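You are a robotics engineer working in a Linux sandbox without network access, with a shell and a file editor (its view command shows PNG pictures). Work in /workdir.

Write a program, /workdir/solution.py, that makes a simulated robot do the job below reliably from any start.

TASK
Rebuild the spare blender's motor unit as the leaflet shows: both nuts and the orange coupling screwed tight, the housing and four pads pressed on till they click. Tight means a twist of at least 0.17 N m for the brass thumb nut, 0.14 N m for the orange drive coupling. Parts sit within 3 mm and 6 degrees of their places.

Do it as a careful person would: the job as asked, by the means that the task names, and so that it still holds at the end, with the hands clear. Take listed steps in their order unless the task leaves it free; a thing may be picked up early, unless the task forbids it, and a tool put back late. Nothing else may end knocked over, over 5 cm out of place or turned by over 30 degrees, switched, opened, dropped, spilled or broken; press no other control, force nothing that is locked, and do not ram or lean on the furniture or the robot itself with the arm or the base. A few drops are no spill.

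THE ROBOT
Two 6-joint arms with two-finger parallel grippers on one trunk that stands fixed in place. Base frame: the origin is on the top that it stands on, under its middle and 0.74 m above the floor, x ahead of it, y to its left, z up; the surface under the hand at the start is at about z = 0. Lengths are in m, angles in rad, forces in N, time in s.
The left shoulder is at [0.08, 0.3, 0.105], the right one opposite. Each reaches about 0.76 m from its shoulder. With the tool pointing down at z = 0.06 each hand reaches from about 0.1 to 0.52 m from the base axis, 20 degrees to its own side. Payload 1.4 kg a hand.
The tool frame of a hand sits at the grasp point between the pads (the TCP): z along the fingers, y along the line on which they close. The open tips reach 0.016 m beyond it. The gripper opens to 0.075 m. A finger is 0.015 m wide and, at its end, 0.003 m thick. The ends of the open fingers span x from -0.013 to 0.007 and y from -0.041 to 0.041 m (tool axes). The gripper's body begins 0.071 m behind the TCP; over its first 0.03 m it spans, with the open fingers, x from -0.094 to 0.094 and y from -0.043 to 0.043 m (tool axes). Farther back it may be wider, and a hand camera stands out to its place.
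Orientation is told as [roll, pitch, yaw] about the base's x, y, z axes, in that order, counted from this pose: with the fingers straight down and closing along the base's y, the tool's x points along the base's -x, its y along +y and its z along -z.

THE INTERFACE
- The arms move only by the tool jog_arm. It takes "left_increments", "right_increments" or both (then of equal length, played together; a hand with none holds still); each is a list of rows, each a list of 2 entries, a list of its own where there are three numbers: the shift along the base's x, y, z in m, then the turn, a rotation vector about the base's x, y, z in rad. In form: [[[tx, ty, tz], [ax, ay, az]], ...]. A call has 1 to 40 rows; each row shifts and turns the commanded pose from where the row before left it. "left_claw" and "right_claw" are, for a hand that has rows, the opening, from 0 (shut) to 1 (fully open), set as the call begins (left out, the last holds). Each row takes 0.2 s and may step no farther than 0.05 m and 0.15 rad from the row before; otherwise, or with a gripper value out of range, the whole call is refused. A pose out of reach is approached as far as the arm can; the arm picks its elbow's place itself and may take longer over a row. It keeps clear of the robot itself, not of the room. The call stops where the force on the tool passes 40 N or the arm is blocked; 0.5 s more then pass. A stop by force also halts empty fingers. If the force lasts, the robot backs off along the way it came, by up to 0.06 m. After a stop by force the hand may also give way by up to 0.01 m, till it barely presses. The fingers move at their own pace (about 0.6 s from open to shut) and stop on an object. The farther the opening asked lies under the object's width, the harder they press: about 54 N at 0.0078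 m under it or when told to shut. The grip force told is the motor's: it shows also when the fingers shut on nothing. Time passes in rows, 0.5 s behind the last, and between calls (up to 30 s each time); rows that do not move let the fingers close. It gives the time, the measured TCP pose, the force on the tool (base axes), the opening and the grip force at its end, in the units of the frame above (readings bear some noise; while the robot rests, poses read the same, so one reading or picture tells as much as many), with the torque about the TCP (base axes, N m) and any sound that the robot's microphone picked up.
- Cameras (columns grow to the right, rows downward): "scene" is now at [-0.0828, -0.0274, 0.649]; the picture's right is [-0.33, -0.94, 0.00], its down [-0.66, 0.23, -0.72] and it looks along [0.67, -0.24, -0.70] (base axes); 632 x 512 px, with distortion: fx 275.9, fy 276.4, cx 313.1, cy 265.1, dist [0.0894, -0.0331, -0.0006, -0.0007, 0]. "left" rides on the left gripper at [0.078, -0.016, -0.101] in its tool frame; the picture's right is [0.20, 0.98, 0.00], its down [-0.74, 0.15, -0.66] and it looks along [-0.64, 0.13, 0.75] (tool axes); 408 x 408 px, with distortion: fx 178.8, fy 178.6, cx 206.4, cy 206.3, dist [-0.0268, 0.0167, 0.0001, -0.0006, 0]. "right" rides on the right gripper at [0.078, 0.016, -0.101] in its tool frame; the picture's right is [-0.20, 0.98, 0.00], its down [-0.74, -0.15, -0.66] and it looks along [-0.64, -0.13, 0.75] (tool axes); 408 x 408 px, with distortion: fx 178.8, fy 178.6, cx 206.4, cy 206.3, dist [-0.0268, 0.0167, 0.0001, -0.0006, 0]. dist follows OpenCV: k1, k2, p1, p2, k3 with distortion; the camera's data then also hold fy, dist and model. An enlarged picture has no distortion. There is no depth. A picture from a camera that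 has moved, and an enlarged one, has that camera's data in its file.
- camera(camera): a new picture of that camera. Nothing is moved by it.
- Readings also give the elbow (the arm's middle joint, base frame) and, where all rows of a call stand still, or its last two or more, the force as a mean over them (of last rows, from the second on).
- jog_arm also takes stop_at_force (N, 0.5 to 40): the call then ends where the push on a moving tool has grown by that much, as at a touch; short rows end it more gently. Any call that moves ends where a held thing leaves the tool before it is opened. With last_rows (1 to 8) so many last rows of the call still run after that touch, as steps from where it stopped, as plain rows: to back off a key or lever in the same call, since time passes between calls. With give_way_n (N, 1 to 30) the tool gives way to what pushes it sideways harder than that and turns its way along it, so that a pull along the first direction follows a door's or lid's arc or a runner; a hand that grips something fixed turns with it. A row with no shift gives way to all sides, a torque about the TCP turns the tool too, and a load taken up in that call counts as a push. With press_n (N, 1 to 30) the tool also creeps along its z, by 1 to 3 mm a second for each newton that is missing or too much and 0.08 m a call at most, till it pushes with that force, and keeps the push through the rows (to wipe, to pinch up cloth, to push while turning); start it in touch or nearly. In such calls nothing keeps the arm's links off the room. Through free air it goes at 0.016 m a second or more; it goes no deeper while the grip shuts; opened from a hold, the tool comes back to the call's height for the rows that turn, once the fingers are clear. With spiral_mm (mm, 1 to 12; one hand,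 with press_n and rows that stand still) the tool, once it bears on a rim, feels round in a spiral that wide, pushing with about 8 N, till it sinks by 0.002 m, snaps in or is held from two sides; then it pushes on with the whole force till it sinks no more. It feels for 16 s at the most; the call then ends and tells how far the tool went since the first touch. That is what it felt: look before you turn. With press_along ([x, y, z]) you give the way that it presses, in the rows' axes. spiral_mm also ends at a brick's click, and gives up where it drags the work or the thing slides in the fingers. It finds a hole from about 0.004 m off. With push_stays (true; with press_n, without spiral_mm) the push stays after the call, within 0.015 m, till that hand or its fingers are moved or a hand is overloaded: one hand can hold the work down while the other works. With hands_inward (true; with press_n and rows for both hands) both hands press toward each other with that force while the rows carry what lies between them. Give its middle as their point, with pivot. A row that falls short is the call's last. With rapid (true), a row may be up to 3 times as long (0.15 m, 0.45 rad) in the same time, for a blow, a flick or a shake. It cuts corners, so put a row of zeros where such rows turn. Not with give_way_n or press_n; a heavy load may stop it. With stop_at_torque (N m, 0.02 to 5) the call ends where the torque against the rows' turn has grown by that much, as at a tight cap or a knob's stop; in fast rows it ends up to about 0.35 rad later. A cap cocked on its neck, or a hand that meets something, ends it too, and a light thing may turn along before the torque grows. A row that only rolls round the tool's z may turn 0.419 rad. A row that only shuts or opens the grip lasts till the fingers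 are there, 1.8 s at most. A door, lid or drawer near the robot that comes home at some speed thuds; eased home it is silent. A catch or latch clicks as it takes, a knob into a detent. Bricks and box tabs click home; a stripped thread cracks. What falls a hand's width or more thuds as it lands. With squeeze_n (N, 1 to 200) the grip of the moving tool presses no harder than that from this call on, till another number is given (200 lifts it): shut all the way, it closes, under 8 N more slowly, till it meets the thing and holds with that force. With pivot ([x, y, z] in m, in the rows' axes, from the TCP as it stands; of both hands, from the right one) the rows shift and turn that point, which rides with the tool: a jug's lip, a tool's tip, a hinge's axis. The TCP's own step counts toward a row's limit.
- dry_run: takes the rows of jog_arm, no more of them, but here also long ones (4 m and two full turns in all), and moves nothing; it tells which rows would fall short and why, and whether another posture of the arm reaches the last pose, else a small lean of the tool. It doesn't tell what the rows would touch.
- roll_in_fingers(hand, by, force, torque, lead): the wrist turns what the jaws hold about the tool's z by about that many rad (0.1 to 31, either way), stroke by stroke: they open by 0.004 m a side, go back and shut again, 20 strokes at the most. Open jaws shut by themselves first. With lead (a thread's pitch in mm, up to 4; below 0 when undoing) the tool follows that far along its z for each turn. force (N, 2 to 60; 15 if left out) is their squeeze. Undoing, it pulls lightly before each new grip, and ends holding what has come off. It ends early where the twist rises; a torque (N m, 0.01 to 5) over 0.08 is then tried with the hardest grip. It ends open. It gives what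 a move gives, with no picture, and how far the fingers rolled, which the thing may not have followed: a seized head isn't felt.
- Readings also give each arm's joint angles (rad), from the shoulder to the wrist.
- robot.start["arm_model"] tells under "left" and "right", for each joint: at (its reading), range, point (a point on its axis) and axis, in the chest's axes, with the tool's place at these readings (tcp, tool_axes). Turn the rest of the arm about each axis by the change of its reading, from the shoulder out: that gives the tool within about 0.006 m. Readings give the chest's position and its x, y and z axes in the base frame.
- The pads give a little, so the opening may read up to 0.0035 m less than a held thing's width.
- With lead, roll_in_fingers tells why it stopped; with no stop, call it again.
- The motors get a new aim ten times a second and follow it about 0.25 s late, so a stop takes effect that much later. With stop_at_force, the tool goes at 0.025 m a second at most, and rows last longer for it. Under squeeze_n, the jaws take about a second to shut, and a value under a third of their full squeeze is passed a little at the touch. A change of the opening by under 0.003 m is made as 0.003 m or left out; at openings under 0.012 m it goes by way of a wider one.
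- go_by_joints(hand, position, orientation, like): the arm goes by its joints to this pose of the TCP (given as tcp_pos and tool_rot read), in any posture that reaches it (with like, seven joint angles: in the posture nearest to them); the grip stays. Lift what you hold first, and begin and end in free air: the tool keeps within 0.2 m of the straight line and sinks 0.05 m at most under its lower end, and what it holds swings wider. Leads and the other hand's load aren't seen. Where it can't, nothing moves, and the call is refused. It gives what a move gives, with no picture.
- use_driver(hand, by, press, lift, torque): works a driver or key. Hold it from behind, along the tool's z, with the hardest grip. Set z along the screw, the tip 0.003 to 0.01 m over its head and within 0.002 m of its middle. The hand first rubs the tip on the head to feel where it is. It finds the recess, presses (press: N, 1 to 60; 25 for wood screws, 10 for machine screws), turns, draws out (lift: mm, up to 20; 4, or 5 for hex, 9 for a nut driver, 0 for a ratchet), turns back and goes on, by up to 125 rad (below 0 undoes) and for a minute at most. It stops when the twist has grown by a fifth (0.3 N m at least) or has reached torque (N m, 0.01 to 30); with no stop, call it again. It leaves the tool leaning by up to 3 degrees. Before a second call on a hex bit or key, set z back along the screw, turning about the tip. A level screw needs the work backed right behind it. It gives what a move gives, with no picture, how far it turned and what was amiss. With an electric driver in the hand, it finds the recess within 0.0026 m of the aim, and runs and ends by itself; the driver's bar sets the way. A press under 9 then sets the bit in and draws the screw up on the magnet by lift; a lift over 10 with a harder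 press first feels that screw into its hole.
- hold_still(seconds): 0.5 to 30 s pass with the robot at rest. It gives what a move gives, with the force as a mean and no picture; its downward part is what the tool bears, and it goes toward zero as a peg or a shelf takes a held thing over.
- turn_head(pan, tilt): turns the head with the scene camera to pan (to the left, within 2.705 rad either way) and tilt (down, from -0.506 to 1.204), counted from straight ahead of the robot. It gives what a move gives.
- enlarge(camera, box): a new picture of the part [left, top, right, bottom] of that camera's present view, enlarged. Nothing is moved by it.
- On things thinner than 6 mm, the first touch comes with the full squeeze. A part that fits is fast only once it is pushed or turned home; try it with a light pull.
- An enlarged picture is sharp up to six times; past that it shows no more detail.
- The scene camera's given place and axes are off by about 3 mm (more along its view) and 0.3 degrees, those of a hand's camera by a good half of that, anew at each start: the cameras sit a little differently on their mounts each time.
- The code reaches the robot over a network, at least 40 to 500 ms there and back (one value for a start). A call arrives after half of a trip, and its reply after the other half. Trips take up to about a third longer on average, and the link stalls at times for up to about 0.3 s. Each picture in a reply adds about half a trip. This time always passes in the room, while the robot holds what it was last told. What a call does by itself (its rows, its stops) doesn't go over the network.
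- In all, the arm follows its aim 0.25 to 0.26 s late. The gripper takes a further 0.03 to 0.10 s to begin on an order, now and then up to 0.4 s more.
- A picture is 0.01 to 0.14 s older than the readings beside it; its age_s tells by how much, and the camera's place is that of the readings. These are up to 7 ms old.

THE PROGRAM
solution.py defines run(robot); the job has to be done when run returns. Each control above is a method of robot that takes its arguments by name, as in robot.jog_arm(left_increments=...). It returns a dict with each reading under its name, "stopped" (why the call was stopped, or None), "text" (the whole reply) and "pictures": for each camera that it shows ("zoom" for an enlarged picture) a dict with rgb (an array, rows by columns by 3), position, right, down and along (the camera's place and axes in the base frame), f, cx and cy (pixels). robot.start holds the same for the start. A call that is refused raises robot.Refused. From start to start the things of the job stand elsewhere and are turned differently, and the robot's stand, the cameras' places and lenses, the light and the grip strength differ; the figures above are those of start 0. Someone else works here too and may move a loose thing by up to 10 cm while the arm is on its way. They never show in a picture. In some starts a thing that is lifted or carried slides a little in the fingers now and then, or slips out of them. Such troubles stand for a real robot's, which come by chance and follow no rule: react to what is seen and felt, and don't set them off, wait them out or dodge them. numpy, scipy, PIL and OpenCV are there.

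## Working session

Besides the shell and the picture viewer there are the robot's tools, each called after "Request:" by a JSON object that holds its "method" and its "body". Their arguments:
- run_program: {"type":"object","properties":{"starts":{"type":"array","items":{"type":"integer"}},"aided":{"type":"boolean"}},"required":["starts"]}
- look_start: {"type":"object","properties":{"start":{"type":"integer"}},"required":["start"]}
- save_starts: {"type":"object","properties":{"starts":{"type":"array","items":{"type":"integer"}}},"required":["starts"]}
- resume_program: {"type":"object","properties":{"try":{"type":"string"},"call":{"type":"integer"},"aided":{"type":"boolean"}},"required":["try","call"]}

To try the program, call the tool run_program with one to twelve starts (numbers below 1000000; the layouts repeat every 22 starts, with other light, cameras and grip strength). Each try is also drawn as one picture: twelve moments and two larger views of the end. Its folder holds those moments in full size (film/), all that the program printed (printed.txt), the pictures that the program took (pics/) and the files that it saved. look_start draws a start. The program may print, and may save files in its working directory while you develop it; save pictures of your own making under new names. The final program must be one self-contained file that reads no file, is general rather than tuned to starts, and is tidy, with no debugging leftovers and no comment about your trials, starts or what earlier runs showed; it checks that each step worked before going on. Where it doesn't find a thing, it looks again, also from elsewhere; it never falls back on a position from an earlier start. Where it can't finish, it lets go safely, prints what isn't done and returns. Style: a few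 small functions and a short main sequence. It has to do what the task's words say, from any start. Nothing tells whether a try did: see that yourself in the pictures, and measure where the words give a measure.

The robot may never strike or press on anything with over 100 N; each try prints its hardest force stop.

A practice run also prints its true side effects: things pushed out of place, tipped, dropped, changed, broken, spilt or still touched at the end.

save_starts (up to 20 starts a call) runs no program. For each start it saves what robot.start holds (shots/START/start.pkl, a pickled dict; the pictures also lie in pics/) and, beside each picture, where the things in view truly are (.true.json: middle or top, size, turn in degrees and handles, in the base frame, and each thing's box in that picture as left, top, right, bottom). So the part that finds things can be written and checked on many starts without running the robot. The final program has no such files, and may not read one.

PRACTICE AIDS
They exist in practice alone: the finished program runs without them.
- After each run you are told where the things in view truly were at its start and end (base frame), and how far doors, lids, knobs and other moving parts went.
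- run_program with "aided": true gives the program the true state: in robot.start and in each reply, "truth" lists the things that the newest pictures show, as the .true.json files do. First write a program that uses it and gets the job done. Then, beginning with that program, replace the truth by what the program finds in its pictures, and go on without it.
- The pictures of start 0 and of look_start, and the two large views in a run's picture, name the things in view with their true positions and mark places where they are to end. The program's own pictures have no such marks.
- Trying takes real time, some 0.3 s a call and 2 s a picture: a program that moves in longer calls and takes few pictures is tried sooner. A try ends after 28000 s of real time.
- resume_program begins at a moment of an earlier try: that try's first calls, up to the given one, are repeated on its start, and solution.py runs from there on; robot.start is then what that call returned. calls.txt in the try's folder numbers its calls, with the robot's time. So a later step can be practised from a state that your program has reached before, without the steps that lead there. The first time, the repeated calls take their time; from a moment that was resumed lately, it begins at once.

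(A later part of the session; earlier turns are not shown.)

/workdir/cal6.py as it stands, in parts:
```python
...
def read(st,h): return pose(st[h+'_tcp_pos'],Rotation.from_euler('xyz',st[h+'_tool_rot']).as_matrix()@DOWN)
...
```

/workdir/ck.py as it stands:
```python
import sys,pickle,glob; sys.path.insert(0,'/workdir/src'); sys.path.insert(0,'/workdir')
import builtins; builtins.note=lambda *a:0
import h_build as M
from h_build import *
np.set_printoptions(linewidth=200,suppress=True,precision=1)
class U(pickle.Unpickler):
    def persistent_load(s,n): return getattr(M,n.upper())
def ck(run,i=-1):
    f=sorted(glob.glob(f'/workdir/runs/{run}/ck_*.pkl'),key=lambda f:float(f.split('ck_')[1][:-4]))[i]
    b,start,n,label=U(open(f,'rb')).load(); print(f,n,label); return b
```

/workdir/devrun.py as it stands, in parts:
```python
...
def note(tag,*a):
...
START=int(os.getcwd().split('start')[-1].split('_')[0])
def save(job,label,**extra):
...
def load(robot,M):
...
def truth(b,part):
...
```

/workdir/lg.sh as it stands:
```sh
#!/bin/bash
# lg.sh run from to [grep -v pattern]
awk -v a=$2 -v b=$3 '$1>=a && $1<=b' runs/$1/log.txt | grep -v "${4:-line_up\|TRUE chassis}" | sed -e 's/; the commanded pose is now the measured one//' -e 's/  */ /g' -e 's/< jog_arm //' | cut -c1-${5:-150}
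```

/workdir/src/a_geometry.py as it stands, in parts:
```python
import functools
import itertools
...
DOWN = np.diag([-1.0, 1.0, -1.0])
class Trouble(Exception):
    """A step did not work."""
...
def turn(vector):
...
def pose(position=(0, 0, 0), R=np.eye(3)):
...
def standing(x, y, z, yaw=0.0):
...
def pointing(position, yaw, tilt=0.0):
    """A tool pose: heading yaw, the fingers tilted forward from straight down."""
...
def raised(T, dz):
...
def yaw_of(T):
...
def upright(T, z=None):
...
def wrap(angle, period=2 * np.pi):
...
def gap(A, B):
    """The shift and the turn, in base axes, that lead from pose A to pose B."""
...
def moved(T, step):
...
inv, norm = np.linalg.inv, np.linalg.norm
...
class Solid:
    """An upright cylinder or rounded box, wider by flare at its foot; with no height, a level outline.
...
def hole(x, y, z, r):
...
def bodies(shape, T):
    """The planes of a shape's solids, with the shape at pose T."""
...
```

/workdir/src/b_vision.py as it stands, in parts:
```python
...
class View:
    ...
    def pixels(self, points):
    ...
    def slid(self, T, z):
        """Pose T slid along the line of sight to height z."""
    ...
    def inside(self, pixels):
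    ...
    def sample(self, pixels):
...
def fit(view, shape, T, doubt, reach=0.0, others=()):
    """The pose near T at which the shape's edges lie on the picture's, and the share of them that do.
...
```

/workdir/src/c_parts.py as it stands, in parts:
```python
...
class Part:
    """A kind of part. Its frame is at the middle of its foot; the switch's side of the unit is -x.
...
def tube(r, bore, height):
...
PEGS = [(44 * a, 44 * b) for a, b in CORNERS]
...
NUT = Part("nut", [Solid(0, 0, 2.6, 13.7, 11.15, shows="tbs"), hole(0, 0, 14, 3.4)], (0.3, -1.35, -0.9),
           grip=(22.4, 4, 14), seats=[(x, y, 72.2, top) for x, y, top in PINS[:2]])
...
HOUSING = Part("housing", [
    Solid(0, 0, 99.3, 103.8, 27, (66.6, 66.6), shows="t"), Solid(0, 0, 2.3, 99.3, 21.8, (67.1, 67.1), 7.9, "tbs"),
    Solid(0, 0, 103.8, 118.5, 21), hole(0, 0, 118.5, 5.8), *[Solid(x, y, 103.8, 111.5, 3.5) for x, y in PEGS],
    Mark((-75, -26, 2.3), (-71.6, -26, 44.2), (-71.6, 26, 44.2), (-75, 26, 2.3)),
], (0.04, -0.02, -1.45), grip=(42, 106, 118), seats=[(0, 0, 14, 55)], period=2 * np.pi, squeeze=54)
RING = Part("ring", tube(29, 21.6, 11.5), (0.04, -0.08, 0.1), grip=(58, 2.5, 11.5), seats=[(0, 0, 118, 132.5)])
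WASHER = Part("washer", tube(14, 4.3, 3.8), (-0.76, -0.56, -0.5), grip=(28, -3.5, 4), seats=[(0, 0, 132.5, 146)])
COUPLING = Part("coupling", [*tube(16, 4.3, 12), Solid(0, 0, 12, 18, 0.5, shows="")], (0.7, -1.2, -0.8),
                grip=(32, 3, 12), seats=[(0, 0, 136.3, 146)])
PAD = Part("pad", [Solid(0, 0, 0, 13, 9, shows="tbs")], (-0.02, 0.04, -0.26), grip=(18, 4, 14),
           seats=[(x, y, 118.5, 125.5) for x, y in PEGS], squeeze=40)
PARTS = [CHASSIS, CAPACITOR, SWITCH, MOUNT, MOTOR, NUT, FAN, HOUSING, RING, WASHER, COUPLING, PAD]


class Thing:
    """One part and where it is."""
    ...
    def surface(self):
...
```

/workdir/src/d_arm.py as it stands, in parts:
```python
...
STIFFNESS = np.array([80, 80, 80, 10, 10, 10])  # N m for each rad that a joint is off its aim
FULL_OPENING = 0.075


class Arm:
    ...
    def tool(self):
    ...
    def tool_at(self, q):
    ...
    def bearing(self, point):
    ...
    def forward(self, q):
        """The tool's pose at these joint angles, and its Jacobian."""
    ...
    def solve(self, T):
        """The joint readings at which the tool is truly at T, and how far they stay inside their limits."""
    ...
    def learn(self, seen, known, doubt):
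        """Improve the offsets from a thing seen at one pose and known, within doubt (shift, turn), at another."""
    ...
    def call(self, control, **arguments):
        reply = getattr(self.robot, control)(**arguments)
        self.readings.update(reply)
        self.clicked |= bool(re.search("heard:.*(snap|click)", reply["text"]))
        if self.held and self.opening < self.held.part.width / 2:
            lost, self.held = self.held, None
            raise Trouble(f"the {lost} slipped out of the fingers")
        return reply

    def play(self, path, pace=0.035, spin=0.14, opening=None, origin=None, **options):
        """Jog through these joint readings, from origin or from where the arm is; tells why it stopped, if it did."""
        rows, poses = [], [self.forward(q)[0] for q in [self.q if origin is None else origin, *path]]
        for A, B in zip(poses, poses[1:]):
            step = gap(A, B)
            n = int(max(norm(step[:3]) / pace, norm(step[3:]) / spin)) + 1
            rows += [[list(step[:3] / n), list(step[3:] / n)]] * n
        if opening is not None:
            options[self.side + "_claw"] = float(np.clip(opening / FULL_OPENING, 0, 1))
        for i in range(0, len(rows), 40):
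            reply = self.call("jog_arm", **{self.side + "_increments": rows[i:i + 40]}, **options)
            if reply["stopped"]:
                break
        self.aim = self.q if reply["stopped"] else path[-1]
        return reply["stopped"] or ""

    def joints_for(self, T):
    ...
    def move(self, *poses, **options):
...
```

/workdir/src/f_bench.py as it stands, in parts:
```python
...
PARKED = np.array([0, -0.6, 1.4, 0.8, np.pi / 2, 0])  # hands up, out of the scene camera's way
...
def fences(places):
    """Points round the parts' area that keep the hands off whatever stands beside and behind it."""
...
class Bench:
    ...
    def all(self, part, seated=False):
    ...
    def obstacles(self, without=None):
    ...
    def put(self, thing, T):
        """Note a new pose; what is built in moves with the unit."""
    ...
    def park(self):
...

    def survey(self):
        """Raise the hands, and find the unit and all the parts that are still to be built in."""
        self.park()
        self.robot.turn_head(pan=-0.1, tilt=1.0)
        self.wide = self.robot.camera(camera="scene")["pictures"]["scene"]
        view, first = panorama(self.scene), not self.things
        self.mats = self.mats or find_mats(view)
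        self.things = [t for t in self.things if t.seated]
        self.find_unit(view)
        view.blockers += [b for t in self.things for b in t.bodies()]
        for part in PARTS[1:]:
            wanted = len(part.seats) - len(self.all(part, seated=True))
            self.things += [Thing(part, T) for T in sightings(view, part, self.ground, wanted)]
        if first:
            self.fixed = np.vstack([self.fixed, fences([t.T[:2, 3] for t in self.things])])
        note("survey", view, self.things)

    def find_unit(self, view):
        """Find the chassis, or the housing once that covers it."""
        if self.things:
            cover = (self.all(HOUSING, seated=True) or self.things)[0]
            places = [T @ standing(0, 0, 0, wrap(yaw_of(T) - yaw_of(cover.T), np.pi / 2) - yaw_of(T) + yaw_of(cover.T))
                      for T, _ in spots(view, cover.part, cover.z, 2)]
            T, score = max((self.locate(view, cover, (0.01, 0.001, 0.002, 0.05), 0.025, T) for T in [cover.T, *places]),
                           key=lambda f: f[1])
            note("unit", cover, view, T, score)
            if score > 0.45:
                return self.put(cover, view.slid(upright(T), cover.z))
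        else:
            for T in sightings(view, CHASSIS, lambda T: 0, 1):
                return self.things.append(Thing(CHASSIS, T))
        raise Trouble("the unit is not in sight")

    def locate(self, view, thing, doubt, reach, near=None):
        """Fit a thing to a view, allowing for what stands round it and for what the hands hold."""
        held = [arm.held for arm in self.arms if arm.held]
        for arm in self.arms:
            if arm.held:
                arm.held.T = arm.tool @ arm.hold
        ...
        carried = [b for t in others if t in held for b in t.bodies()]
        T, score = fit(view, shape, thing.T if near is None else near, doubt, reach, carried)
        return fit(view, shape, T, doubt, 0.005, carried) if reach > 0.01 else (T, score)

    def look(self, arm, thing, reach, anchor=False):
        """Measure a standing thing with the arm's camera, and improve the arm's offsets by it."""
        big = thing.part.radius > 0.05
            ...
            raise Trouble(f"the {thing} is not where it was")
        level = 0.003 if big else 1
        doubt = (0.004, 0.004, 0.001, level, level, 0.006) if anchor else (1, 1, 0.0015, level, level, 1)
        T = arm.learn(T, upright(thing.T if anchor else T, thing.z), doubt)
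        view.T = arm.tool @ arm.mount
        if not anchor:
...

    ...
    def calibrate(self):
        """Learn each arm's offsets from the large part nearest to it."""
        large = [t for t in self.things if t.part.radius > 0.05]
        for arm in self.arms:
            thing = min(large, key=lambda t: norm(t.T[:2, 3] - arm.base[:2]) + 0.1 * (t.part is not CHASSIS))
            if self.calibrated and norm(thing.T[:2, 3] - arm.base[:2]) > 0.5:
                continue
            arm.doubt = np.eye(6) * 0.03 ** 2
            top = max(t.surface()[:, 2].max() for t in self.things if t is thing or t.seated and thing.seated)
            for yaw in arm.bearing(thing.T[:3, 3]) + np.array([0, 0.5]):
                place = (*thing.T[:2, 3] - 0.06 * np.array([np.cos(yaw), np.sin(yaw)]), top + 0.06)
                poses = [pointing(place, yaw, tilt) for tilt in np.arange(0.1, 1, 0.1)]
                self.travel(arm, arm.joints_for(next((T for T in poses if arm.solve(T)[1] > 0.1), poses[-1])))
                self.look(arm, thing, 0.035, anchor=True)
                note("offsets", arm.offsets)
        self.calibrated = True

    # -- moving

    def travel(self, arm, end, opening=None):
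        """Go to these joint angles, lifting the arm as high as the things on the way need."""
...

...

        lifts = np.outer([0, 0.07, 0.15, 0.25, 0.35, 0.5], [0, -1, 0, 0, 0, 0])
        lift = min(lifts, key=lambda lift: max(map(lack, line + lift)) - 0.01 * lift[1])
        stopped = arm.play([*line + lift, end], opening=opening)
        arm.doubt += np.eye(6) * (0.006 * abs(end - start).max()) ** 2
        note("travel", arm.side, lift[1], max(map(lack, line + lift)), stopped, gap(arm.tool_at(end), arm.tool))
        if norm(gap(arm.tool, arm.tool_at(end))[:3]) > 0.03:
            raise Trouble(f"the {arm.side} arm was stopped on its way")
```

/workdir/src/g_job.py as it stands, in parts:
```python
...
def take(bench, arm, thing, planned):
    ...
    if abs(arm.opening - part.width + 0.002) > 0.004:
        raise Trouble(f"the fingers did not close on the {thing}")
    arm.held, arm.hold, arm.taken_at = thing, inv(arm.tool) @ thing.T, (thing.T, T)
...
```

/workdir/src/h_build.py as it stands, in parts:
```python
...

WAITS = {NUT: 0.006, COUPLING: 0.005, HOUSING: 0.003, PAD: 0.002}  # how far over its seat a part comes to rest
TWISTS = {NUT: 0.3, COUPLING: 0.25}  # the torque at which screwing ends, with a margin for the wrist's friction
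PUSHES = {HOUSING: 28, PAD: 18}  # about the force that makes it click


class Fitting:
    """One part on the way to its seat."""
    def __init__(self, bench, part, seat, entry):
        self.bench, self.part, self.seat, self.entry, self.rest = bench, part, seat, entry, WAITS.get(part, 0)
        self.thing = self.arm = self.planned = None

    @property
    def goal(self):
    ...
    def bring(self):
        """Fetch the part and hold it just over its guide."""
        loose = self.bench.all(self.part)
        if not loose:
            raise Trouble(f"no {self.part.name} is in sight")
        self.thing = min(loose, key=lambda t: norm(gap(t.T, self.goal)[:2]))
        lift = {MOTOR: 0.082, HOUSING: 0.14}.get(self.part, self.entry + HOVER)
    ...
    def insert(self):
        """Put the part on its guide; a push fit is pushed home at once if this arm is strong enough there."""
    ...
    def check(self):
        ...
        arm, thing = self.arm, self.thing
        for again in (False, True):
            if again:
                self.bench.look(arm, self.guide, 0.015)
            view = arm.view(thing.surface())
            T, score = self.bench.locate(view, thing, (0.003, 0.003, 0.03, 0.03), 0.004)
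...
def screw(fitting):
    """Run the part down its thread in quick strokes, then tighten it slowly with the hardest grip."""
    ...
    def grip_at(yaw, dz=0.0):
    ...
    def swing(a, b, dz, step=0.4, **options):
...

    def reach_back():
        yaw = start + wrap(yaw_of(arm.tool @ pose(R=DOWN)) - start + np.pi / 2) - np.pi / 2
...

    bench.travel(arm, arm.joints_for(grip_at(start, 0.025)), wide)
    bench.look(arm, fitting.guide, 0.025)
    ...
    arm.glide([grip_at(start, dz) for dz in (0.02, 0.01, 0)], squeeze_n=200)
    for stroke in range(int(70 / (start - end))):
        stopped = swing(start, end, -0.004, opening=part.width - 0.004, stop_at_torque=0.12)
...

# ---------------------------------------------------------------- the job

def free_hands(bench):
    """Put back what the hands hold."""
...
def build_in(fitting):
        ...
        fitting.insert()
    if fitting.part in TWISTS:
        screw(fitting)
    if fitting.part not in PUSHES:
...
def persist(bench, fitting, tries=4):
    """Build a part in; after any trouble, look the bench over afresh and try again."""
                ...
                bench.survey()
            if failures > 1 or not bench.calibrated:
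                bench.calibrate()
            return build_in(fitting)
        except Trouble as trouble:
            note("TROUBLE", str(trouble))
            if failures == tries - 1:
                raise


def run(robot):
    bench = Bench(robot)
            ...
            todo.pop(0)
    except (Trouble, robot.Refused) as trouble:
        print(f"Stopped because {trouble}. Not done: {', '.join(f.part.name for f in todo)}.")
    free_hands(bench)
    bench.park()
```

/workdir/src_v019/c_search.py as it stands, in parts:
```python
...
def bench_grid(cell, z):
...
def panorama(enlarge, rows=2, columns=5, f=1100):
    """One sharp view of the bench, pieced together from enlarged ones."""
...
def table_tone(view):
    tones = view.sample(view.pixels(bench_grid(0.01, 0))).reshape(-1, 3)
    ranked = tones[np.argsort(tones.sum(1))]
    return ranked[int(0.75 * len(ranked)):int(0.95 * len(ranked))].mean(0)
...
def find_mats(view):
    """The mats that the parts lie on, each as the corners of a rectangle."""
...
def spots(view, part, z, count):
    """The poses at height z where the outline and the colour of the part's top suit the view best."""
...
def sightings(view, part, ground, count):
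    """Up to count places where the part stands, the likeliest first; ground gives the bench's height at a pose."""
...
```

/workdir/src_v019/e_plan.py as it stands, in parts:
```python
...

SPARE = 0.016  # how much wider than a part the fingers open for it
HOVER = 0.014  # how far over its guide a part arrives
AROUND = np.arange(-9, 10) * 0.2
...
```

View /tmp/a.png

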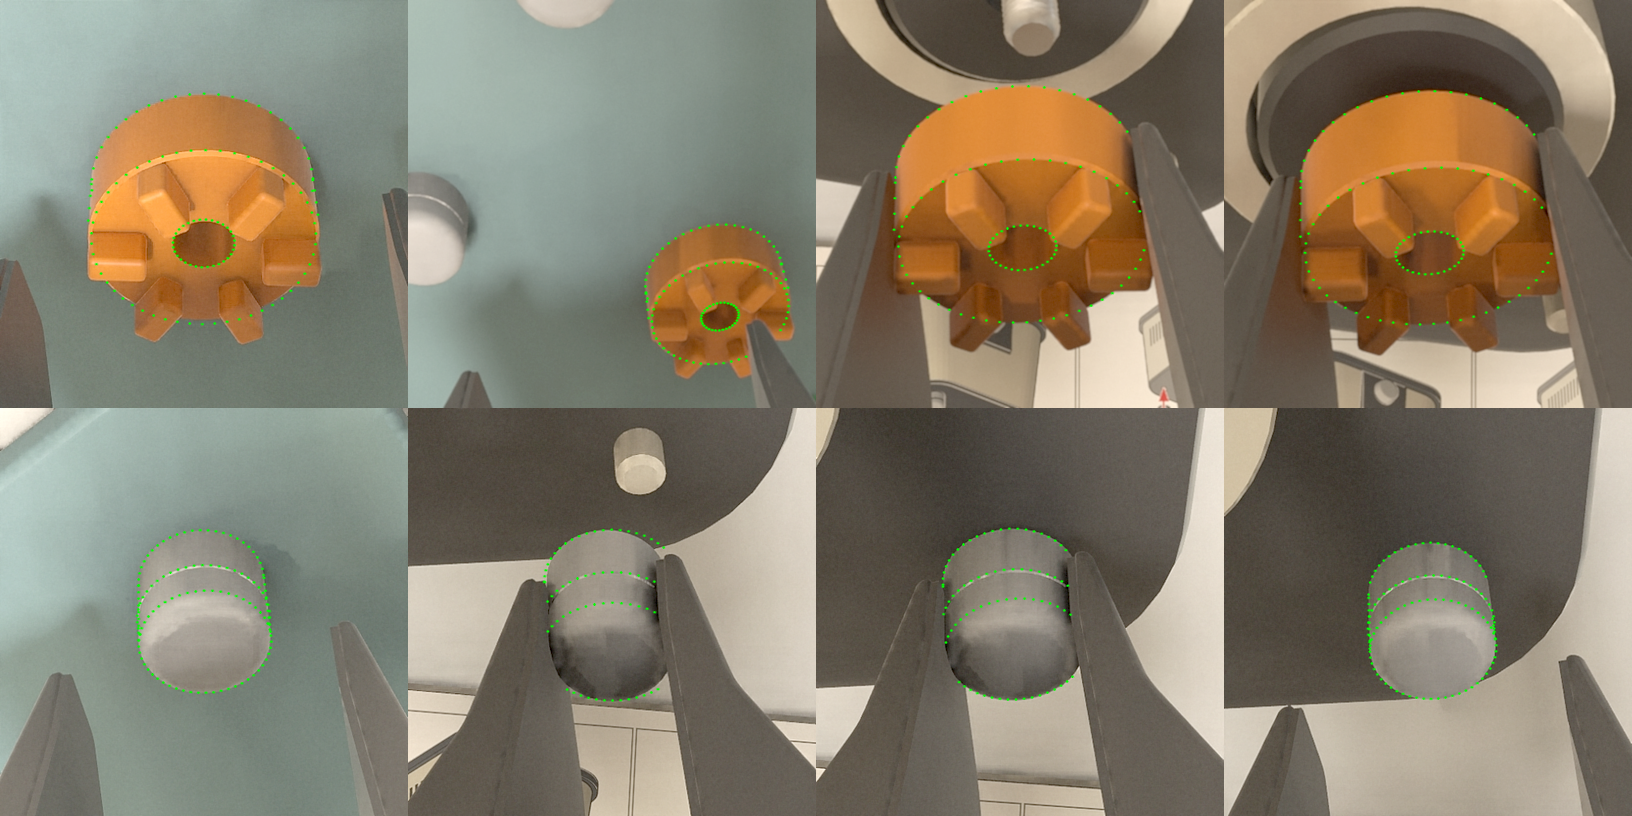

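```bash
cd /workdir && rm -rf src_v021 && cp -r src src_v021 && python - <<'EOF'
import re
def sub(f,a,b):
    p='/workdir/src/'+f; s=open(p).read(); assert s.count(a)==1,(f,a,s.count(a)); open(p,'w').write(s.replace(a,b))
sub('a_geometry.py','import functools','import contextlib\nimport functools')
sub('c_parts.py','grip=(28, -3.5, 4)','grip=(28, -2.2, 4)')
sub('c_parts.py','''COUPLING = Part("coupling", [*tube(16, 4.3, 12), Solid(0, 0, 12, 18, 0.5, shows="")], (0.7, -1.2, -0.8),
                grip=(32, 3, 12), seats=[(0, 0, 136.3, 146)])
PAD = Part("pad", [Solid(0, 0, 0, 13, 9, shows="tbs")], (-0.02, 0.04, -0.26), grip=(18, 4, 14),
           seats=[(x, y, 118.5, 125.5) for x, y in PEGS], squeeze=40)''',
'''COUPLING = Part("coupling", [
    Solid(0, 0, 0, 12, 15.4, shows="t"), Solid(0, 0, 0, 11, 16, shows="bs"), hole(0, 0, 12, 4.25),
    Solid(0, 0, 12, 18, 0.5, shows=""),
], (0.7, -1.2, -0.8), grip=(32, 3, 12), seats=[(0, 0, 136.3, 146)])
PAD = Part("pad", [Solid(0, 0, 0, 13.2, 9, shows="tbs"), Solid(0, 0, 0, 8.1, 9.2, shows="t")], (-0.02, 0.04, -0.26),
           grip=(18, 4, 14), seats=[(x, y, 118.5, 125.5) for x, y in PEGS], squeeze=40)''')
sub('c_search.py','''    tones = view.sample(view.pixels(bench_grid(0.01, 0))).reshape(-1, 3)
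''','''    pixels = view.pixels(bench_grid(0.01, 0))
    tones = view.sample(pixels)[view.inside(pixels)]
''')
sub('d_arm.py','''FULL_OPENING = 0.075
''','''FULL_OPENING = 0.075
SPARE = 0.016  # how much wider than a part the fingers open for it
''')
sub('e_plan.py','''SPARE = 0.016  # how much wider than a part the fingers open for it
''','')
sub('d_arm.py','''        reply = getattr(self.robot, control)(**arguments)
        self.readings.update(reply)
        self.clicked |= bool(re.search("heard:.*(snap|click)", reply["text"]))
        if self.held and self.opening < self.held.part.width / 2:
            lost, self.held = self.held, None
            raise Trouble''','''        """Use a control, listening for a click and watching that what is held stays in the fingers."""
        try:
            reply = getattr(self.robot, control)(**arguments)
        except self.robot.Refused as refusal:
            raise Trouble(f"the {self.side} arm refused a move: {refusal}") from refusal
        self.readings.update(reply)
        self.clicked |= bool(re.search("heard:.*(snap|click)", reply["text"]))
        if self.held and (self.opening < self.held.part.width / 2 or "left the tool" in (reply["stopped"] or "")):
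            lost, self.held = self.held, None
            self.grip(lost.part.width + SPARE)
            raise Trouble''')
sub('d_arm.py','''        rows, poses = [], [self.forward(q)[0] for q in [self.q if origin is None else origin, *path]]
''','''        path = [self.q if origin is None else origin, *path]
        rows, poses = [], [self.forward(q)[0] for q in path]
''')
sub('d_arm.py','''self.aim = self.q if reply["stopped"] else path[-1]''','''self.aim = self.q if reply["stopped"] else self.aim + path[-1] - path[0]''')
sub('f_bench.py','''        T, score = fit(view, shape, thing.T if near is None else near, doubt, reach, carried)
        return fit(view, shape, T, doubt, 0.005, carried) if reach > 0.01 else (T, score)
''','''        start, fits = thing.T if near is None else near, []
        for dz in np.array([0, 0.5, -0.5, 1, -1]) * doubt[1] if doubt[1] > 0.003 else [0]:
            T, score = fit(view, shape, moved_along(view, start, dz), doubt, reach, carried)
            fits.append(fit(view, shape, T, doubt, 0.005, carried) if reach > 0.01 else (T, score))
            if fits[-1][1] > 0.65:
                break
        return max(fits, key=lambda f: f[1])
''')
sub('f_bench.py','moved_along(view, start, dz)','pose(view.T[:3, 2] * dz) @ start')
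sub('f_bench.py','''        level = 0.003 if big else 1
        doubt = (0.004, 0.004, 0.001, level, level, 0.006) if anchor else (1, 1, 0.0015, level, level, 1)
        T = arm.learn(T, upright(thing.T if anchor else T, thing.z), doubt)
''','''        side, level = 0.004 if anchor else 0.008 if reach > 0.01 else 1, 0.003 if big else 1
        T = arm.learn(T, upright(thing.T, thing.z), (side, side, 0.0015, level, level, 0.006 if anchor else 1))
''')
sub('f_bench.py','''            if self.calibrated and norm(thing.T[:2, 3] - arm.base[:2]) > 0.5:
                continue
            arm.doubt = np.eye(6) * 0.03 ** 2
            top = max(t.surface()[:, 2].max() for t in self.things if t is thing or t.seated and thing.seated)
            for yaw in arm.bearing(thing.T[:3, 3]) + np.array([0, 0.5]):
                place = (*thing.T[:2, 3] - 0.06 * np.array([np.cos(yaw), np.sin(yaw)]), top + 0.06)
                poses = [pointing(place, yaw, tilt) for tilt in np.arange(0.1, 1, 0.1)]
                self.travel(arm, arm.joints_for(next((T for T in poses if arm.solve(T)[1] > 0.1), poses[-1])))
                self.look(arm, thing, 0.035, anchor=True)
''','''            for yaw in (0, 0.5):
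                self.visit(arm, thing.T[:3, 3], yaw)
                self.look(arm, thing, 0.035, anchor=True)
''')
sub('f_bench.py','''    # -- moving

''','''    def search(self, part):
        """Look for a part with the hands' cameras, from one place after another."""
        for arm, reach, yaw in itertools.product(self.arms, (0.3, 0.46), (0.2, -0.4, -1)):
            self.visit(arm, arm.base + turn((0, 0, yaw * np.sign(arm.base[1]))) @ (reach, 0, 0.14))
            view = panorama(arm.view)
            view.blockers += [b for t in self.things for b in t.bodies()]
            for T in sightings(view, part, self.ground, 1):
                self.things.append(Thing(part, T))
                note("search", self.things[-1], view, T, 1.0)
                return self.things[-1:]
        raise Trouble(f"no {part.name} is to be found")

    # -- moving

    def visit(self, arm, point, yaw=0.0):
        """Hold the hand's camera over whatever stands at a point, turned by yaw from the arm's own bearing."""
        points, yaw = self.obstacles(), yaw + arm.bearing(point)
        top = points[norm(points[:, :2] - point[:2], axis=1) < 0.06, 2].max(initial=point[2])
        place = (point[0] - 0.06 * np.cos(yaw), point[1] - 0.06 * np.sin(yaw), top + 0.06)
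        poses = [pointing(place, yaw, tilt) for tilt in np.arange(0.1, 1, 0.1)]
        self.travel(arm, arm.joints_for(next((T for T in poses if arm.solve(T)[1] > 0.1), poses[-1])))

''')
sub('f_bench.py','''        lifts = np.outer([0, 0.07, 0.15, 0.25, 0.35, 0.5], [0, -1, 0, 0, 0, 0])
        lift = min(lifts, key=lambda lift: max(map(lack, line + lift)) - 0.01 * lift[1])
        stopped = arm.play([*line + lift, end], opening=opening)
        arm.doubt += np.eye(6) * (0.006 * abs(end - start).max()) ** 2
        note("travel", arm.side, lift[1], max(map(lack, line + lift)), stopped, gap(arm.tool_at(end), arm.tool))
''','''        def lifted(angle):
            return line - np.outer(np.clip(line[:, 1] - PARKED[1], 0, angle), np.eye(6)[1])

        lift = 0.35 if end is PARKED else min([0, 0.07, 0.15, 0.25, 0.35, 0.5],
                                              key=lambda angle: max(map(lack, lifted(angle))) + 0.01 * angle)
        stopped = arm.play([*lifted(lift), end], opening=opening)
        arm.doubt += np.eye(6) * (0.006 * abs(end - start).max()) ** 2
        note("travel", arm.side, lift, max(map(lack, lifted(lift))), stopped, gap(arm.tool_at(end), arm.tool))
''')
sub('g_job.py','''        raise Trouble(f"the fingers did not close''','''        arm.grip(part.width + SPARE)
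        raise Trouble(f"the fingers did not close''')
sub('h_build.py','''WAITS = {NUT: 0.006, COUPLING: 0.005, HOUSING: 0.003, PAD: 0.002}  # how far over its seat a part comes to rest
TWISTS = {NUT: 0.3, COUPLING: 0.25}  # the torque at which screwing ends, with a margin for the wrist's friction
PUSHES = {HOUSING: 28, PAD: 18}  # about the force that makes it click
''','''WAITS = {NUT: 0.006, HOUSING: 0.003, WASHER: 0.005, COUPLING: 0.003, PAD: 0.002}  # over its seat, when let go
THREADS = {NUT: (30, 54), COUPLING: (14, 36)}  # the angle that it runs freely at least, the squeeze for tightening
TWIST = 0.22  # the torque at which screwing ends
PUSHES = {HOUSING: 28, PAD: 18}  # about the force that makes it click
''')
sub('h_build.py','''        self.thing = self.arm = self.planned = None
''','''        self.thing = self.arm = self.planned = None
        self.turned, self.fast = 0.0, False
''')
sub('h_build.py','''        loose = self.bench.all(self.part)
        if not loose:
            raise Trouble(f"no {self.part.name} is in sight")
''','''        loose = self.bench.all(self.part) or self.bench.search(self.part)
''')
sub('h_build.py','''        for again in (False, True):
            if again:
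                self.bench.look(arm, self.guide, 0.015)
''','''        for yaw in (None, 0, 0.5, -0.5):
            if yaw is not None:
                self.bench.visit(arm, thing.T[:3, 3], yaw)
                self.bench.look(arm, self.guide, 0.025)
''')
s=open('/workdir/src/h_build.py').read()
a=s.index('    for stroke in range(int(70'); b=s.index('# ---------------------------------------------------------------- the job')
s=s[:a]+'''    free_run, squeeze = THREADS[part]
    while fitting.turned < free_run and arm.readings[arm.side + "_moment"][2] < 0.25 or not fitting.turned:
        swing(start, end, -0.004, opening=part.width - 0.004)
        fitting.turned += start - end
        note("stroke", fitting.turned, gap(grip_at(end), arm.tool)[:3], arm.readings[arm.side + "_moment"], arm.opening)
        swing(end, start, 0, opening=wide)
    note("truth", part)
    stops = 0
    for _ in range(int(30 / (start - end)) + 2):
        arm.grip(0, squeeze)
        stopped = swing(start, end, -0.002, 0.1, stop_at_torque=TWIST)
        stops = stops + 1 if "torque" in stopped else 0
        reached = start + wrap(yaw_of(arm.tool @ pose(R=DOWN)) - start + np.pi / 2) - np.pi / 2
        note("tighten", start - reached, gap(grip_at(reached), arm.tool), arm.readings[arm.side + "_moment"], arm.opening)
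        arm.grip(wide)
        if stops > 1 and start - reached < 0.6:
            fitting.fast = True
            break
        swing(reached, start, 0)
    arm.move(raised(arm.tool, 0.03), pace=0.01)
    if not fitting.fast:
        raise Trouble(f"the {part.name} does not come tight")


'''+s[b:]
s=s.replace('''    while fitting.turned < free_run and arm.readings[arm.side + "_moment"][2] < 0.25 or not fitting.turned:
''','''    while fitting.turned < free_run:
''')
a=s.index('    def reach_back'); b=s.index('    bench.travel(arm, arm.joints_for(grip_at(start, 0.025))')
s=s[:a]+s[b:]
s=s.replace('''    if fitting.part in TWISTS:
''','''    if fitting.part in THREADS and not fitting.fast:
''').replace('if failures > 1 or not bench.calibrated:','if not bench.calibrated:')
s=s.replace('''    except (Trouble, robot.Refused) as trouble:
        print(f"Stopped because {trouble}. Not done: {', '.join(f.part.name for f in todo)}.")
    free_hands(bench)
    bench.park()
''','''    except Trouble as trouble:
        print(f"Stopped because {trouble}. Not done: {', '.join(f.part.name for f in todo)}.")
    with contextlib.suppress(Trouble):
        free_hands(bench)
    with contextlib.suppress(Trouble):
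        bench.park()
''')
open('/workdir/src/h_build.py','w').write(s)
EOF
grep -h "CHECK #" runs/021_*/log.txt | awk '{print $4,$5}' | sort | awk '{a[$1]=a[$1]" "$2} END{for(k in a) print k,a[k]}'; grep -h "strokes" runs/021_*/log.txt | cut -c8-70 | sort | uniq | head -30; ./lg.sh 021_start7 430 560 | grep -i "stroke\|tighten\|TRUE\|<" | head -40
```

```text
switch  0.75 0.77 0.78 0.83 0.84 0.85 0.88 0.89
fan  0.69 0.72 0.74 0.75 0.78 0.79 0.82
nut  0.18 0.50 0.51 0.56 0.62 0.63 0.63 0.63 0.66 0.67 0.68 0.69 0.71 0.71 0.73
capacitor  0.64 0.70 0.71 0.72 0.77 0.79 0.81 0.82 0.82
motor  0.73 0.74 0.77 0.82 0.82 0.83 0.85
ring  0.82 0.82 0.83 0.83 0.86 0.89
coupling  0.71
mount  0.66 0.66 0.67 0.67 0.68 0.68 0.69 0.72 0.72 0.73 0.75 0.75 0.75 0.76 0.77 0.77 0.78 0.80 0.81 0.81 0.81 0.82 0.82 0.83 0.83 0.84 0.84 0.85 0.85 0.85 0.86 0.87
strokes left [ 1.9  0.  -0.5  1.4]
strokes left [ 2.2  0.  -0.8  1.4]
strokes left [ 2.3  0.  -2.8 -0.5]
strokes left [ 2.4  0.  -0.9  1.5]
strokes left [ 2.6  0.  -1.1  1.5]
strokes left [ 2.8  0.  -2.8 -0. ]
strokes left [ 3.   0.  -2.8  0.2]
strokes right [ 1.4  0.2 -0.8  1.4]
strokes right [ 1.6  0.3 -0.9  1.9]
strokes right [ 1.8  0.3 -0.9  2.1]
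strokes right [ 2.   0.  -1.9  0.1]
strokes right [ 3.   0.  -0.6  2.4]
strokes right [ 3.3  0.  -0.9  2.4]
 475.1 strokes right [ 3.3 0. -0.9 2.4]
 489.3 stroke 0 [ 1.1 -1.4 -1.1] [-0.15, 0.09, 0.11] 0.022
 489.3 TRUE nut [[0.396, -0.174], [0.077, 0.091], -10.0, 0]
 496.8 stroke 1 [ 0.3 -0.6 -2.6] [-0.03, -0.05, 0.05] 0.0217
 503.9 stroke 2 [ 0.1 -0.3 -2.8] [0.08, -0.07, -0.01] 0.0209
 522.4 tighten [ -1.1 0.6 -1.6 18.3 12.6 2999.9] [0.29, -0.41, 0.12] 0.0206
 528.6 stroke 3 [ 0.2 -0.3 -1.4] [0.15, -0.12, 0.1] 0.0209
 535.3 stroke 4 [-0.7 0.8 -1.2] [0.0, -0.04, 0.11] 0.0206
 542.1 stroke 5 [-0.6 0.4 -1. ] [0.15, -0.23, 0.06] 0.0206
 542.1 TRUE nut [[0.396, -0.174], [0.074, 0.088], -31.0, 0]
 549.6 stroke 6 [-0.1 0.2 -1.6] [0.01, 0.05, 0.06] 0.0206
 556.8 stroke 7 [-0.5 0.2 -1.6] [0.14, -0.07, 0.12] 0.0209
```

```bash
cd /workdir && export OMP_NUM_THREADS=1 OPENBLAS_NUM_THREADS=1 && python - <<'EOF'
s=open('/workdir/src/f_bench.py').read()
a=s.index('    def survey(self)'); b=s.index('    def locate(')
s=s[:a]+'''    def survey(self):
        """Raise the hands, and find the unit and all the parts that are still to be built in."""
        self.park()
        self.robot.turn_head(pan=-0.1, tilt=1.0)
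        self.wide = self.robot.camera(camera="scene")["pictures"]["scene"]
        view = panorama(self.scene)
        self.mats = self.mats or find_mats(view)
        self.things = [t for t in self.things if t.seated]
        if self.things:
            self.follow_unit(view)
        for part in PARTS:
            wanted = len(part.seats) - len(self.all(part, seated=True))
            self.things += [Thing(part, T) for T in sightings(view, part, self.ground, wanted)]
        note("survey", view, self.things)
        if not self.all(CHASSIS, seated=True):
            self.search(CHASSIS)

    def follow_unit(self, view):
        """Find the chassis again, or the housing once that covers it."""
        cover = (self.all(HOUSING, seated=True) or self.all(CHASSIS, seated=True))[0]
        yaw = yaw_of(cover.T)
        places = [standing(*T[:3, 3], yaw + wrap(yaw_of(T) - yaw, np.pi / 2))
                  for T, _ in spots(view, cover.part, cover.z, 2)]
        T, score = max((self.locate(view, cover, (0.01, 0.001, 0.002, 0.05), 0.025, T) for T in [cover.T, *places]),
                       key=lambda f: f[1])
        note("unit", cover, view, T, score)
        if score > 0.45:
            self.put(cover, view.slid(upright(T), cover.z))
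        view.blockers += [b for t in self.things for b in t.bodies()]

'''+s[b:]
s=s.replace('''        """Learn each arm's offsets from the large part nearest to it."""
''','''        """Fence the parts' area in, and learn each arm's offsets from the large part nearest to it."""
        self.fixed = np.vstack([self.fixed, fences([t.T[:2, 3] for t in self.things])])
''')
open('/workdir/src/f_bench.py','w').write(s)
EOF
cat > fake.py <<'EOF'
from ck import *
class Fake:
    class Refused(Exception): pass
    def __init__(s,b): s.b=b; s.n=0; s.rows=0
    def jog_arm(s,**a):
        s.n+=1; out=dict(text='',stopped=None)
        for arm in s.b.arms:
            rows=a.get(arm.side+'_increments')
            if rows:
                assert len(rows)<=40; k=3 if a.get('rapid') else 1; T=arm.forward(arm.q)[0]; s.rows+=len(rows)
                for r in rows:
                    assert norm(r[0])<=0.05*k and norm(r[1])<=0.15*k,(r,k); T=moved(T,np.r_[r[0],r[1]])
                q=arm.solve(T)[0]+arm.offsets
                out[arm.side+'_joint angles']=list(np.insert(q,2,0)); out[arm.side+'_tcp_pos']=T[:3,3]
                if arm.side+'_claw' in a: out[arm.side+'_grip_width']=max(a[arm.side+'_claw']*0.075,0.02)
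                if 'stop_at_torque' in a and s.n>60: out['stopped']='torque'
        return out
    def go_by_joints(s,**a): return dict(text='',stopped=None)
def fake(run,i):
    b=ck(run,i); r=Fake(b)
    for o in (b,*b.arms): o.robot=r
    b.look=lambda *a,**k:0
    return b,r
EOF
cat > /tmp/t.py <<'EOF'
import sys; sys.path.insert(0,'/workdir')
from fake import *
import f_bench
builtins.note=lambda t,*a: print(t,*[np.round(x,3) if isinstance(x,(np.ndarray,float)) else x for x in a][:3]) if t in('travel','strokes') else 0
for run in ('021_start7','021_start11'):
    b,r=fake(run,5)
    f=Fitting(b,NUT,*NUT.seats[1]); f.thing=b.all(NUT)[0]; f.arm=b.arms[1]
    try: screw(f)
    except Trouble as t: print(t)
    print(r.n,r.rows)
    for arm,reach,yaw in itertools.product(b.arms,(0.3,0.46),(0.2,-0.4,-1)):
        b.visit(arm, arm.base + turn((0, 0, yaw * np.sign(arm.base[1]))) @ (reach, 0, 0.14)); print('   ',arm.tool[:3,3]*1000,(arm.tool@arm.mount)[:3,2])
    b.park()
EOF
python /tmp/t.py 2>&1 | cut -c1-120 | head -70; python -m pyflakes src/h_build.py 2>&1 | head -3
```

```text
/workdir/runs/021_start7/ck_801.3.pkl 435 before fan
Traceback (most recent call last):
  File "/tmp/t.py", line 7, in <module>
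    f=Fitting(b,NUT,*NUT.seats[1]); f.thing=b.all(NUT)[0]; f.arm=b.arms[1]
                                            ~~~~~~~~~~^^^
IndexError: list index out of range
python3.13: No module named pyflakes
```

```bash
cd /workdir && export OMP_NUM_THREADS=1 OPENBLAS_NUM_THREADS=1 && sed -i 's/fake(run,5)/fake(run,4)/' /tmp/t.py && python /tmp/t.py 2>&1 | cut -c1-120 | head -70
```

```text
/workdir/runs/021_start7/ck_608.7.pkl 352 before nut
strokes right [ 1.8  0.3 -0.9  2.1]
travel right 0.25 0
the nut does not come tight
67 669
travel right 0.35 0
travel left 0 0
    [295.1 347.6 305. ] [ 0.9  0.3 -0.2]
travel left 0 0
    [281.  206.4 305. ] [ 1.  -0.3 -0.2]
travel left 0 0
    [189.6  97.9 305. ] [ 0.6 -0.8 -0.2]
travel left 0 0
    [451.9 379.4 305. ] [ 0.9  0.3 -0.2]
travel left 0 0
    [428.3 144.1 305. ] [ 1.  -0.3 -0.2]
travel left 0 0
    [276.  -36.7 305. ] [ 0.6 -0.8 -0.2]
travel left 0.35 0
travel right 0 0
    [ 295.1 -347.8  305. ] [ 0.9 -0.3 -0.2]
travel right 0 0
    [ 281.  -206.6  305. ] [ 1.   0.3 -0.2]
travel right 0 0
    [189.6 -98.1 305. ] [ 0.6  0.8 -0.2]
travel right 0 0
    [ 451.9 -379.6  320. ] [ 0.9 -0.3 -0.1]
travel right 0 0
    [ 428.3 -144.3  305. ] [ 1.   0.3 -0.2]
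travel right 0 0
    [276.   36.5 305. ] [ 0.6  0.8 -0.2]
travel left 0.35 0
travel right 0.35 0
/workdir/runs/021_start11/ck_557.6.pkl 358 before nut
strokes left [ 2.7  0.  -2.8 -0.1]
travel left 0.25 0
the nut does not come tight
79 729
travel left 0.15 0
    [295.1 347.7 305.1] [ 0.9  0.3 -0.3]
travel left 0 0
    [281.  206.5 305.1] [ 0.9 -0.3 -0.3]
travel left 0 0
    [189.6  98.  305.1] [ 0.6 -0.7 -0.3]
travel left 0 0
    [451.9 379.5 320. ] [ 0.9  0.3 -0.1]
travel left 0 0
    [428.3 144.2 320. ] [ 1.  -0.3 -0.1]
travel left 0 0
    [276.  -36.6 305.1] [ 0.6 -0.8 -0.2]
travel left 0.35 0
travel right 0 0
    [ 295.1 -347.7  305.1] [ 0.9 -0.3 -0.2]
travel right 0 0
    [ 281.  -206.5  305.1] [ 1.   0.3 -0.2]
travel right 0 0
    [189.6 -98.  305.1] [ 0.6  0.8 -0.2]
travel right 0 0
    [ 451.9 -379.5  320. ] [ 0.9 -0.3 -0.1]
travel right 0 0
    [ 428.3 -144.2  320. ] [ 1.   0.3 -0.1]
travel right 0 0
    [276.   36.6 305.1] [ 0.6  0.8 -0.2]
travel left 0.35 0
travel right 0.35 0
```

```bash
cd /workdir && sed -i 's/@ (reach, 0, 0.14))/@ (reach, 0, 0.03))/' src/f_bench.py && cat > solution.py <<'EOF'
import sys,traceback,resource; sys.path.insert(0,'/workdir')
from devrun import *
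import h_build as M
from h_build import *
FORGET={8:SWITCH,9:FAN,10:RING}
def run(robot):
    robot,b,label=load(robot,M)
    try:
        if b is None: b=STATE['job']=Bench(robot)
        for part in PARTS[1:]:
            for i,seat in list(enumerate(part.seats))[len(b.all(part,True)):]:
                if b.things and (i==0 or part is NUT): save(b,'before '+part.name)
                if FORGET.get(START) is part: b.things=[t for t in b.things if t.part is not part]
                try: persist(b,Fitting(b,part,*seat),3)
                except Trouble as t:
                    note('GAVE UP',part.name,str(t)); print('gave up',part.name,t); free_hands(b)
                    if part in (MOUNT,MOTOR,HOUSING): return
                if part is not MOUNT and part is not PAD or i==3: truth(b,part)
        b.park(); note('DONE',resource.getrusage(0).ru_maxrss)
    except Exception: note('CRASH',traceback.format_exc())
EOF
cp solution.py devsolution.py
```

```text
(no output)
```

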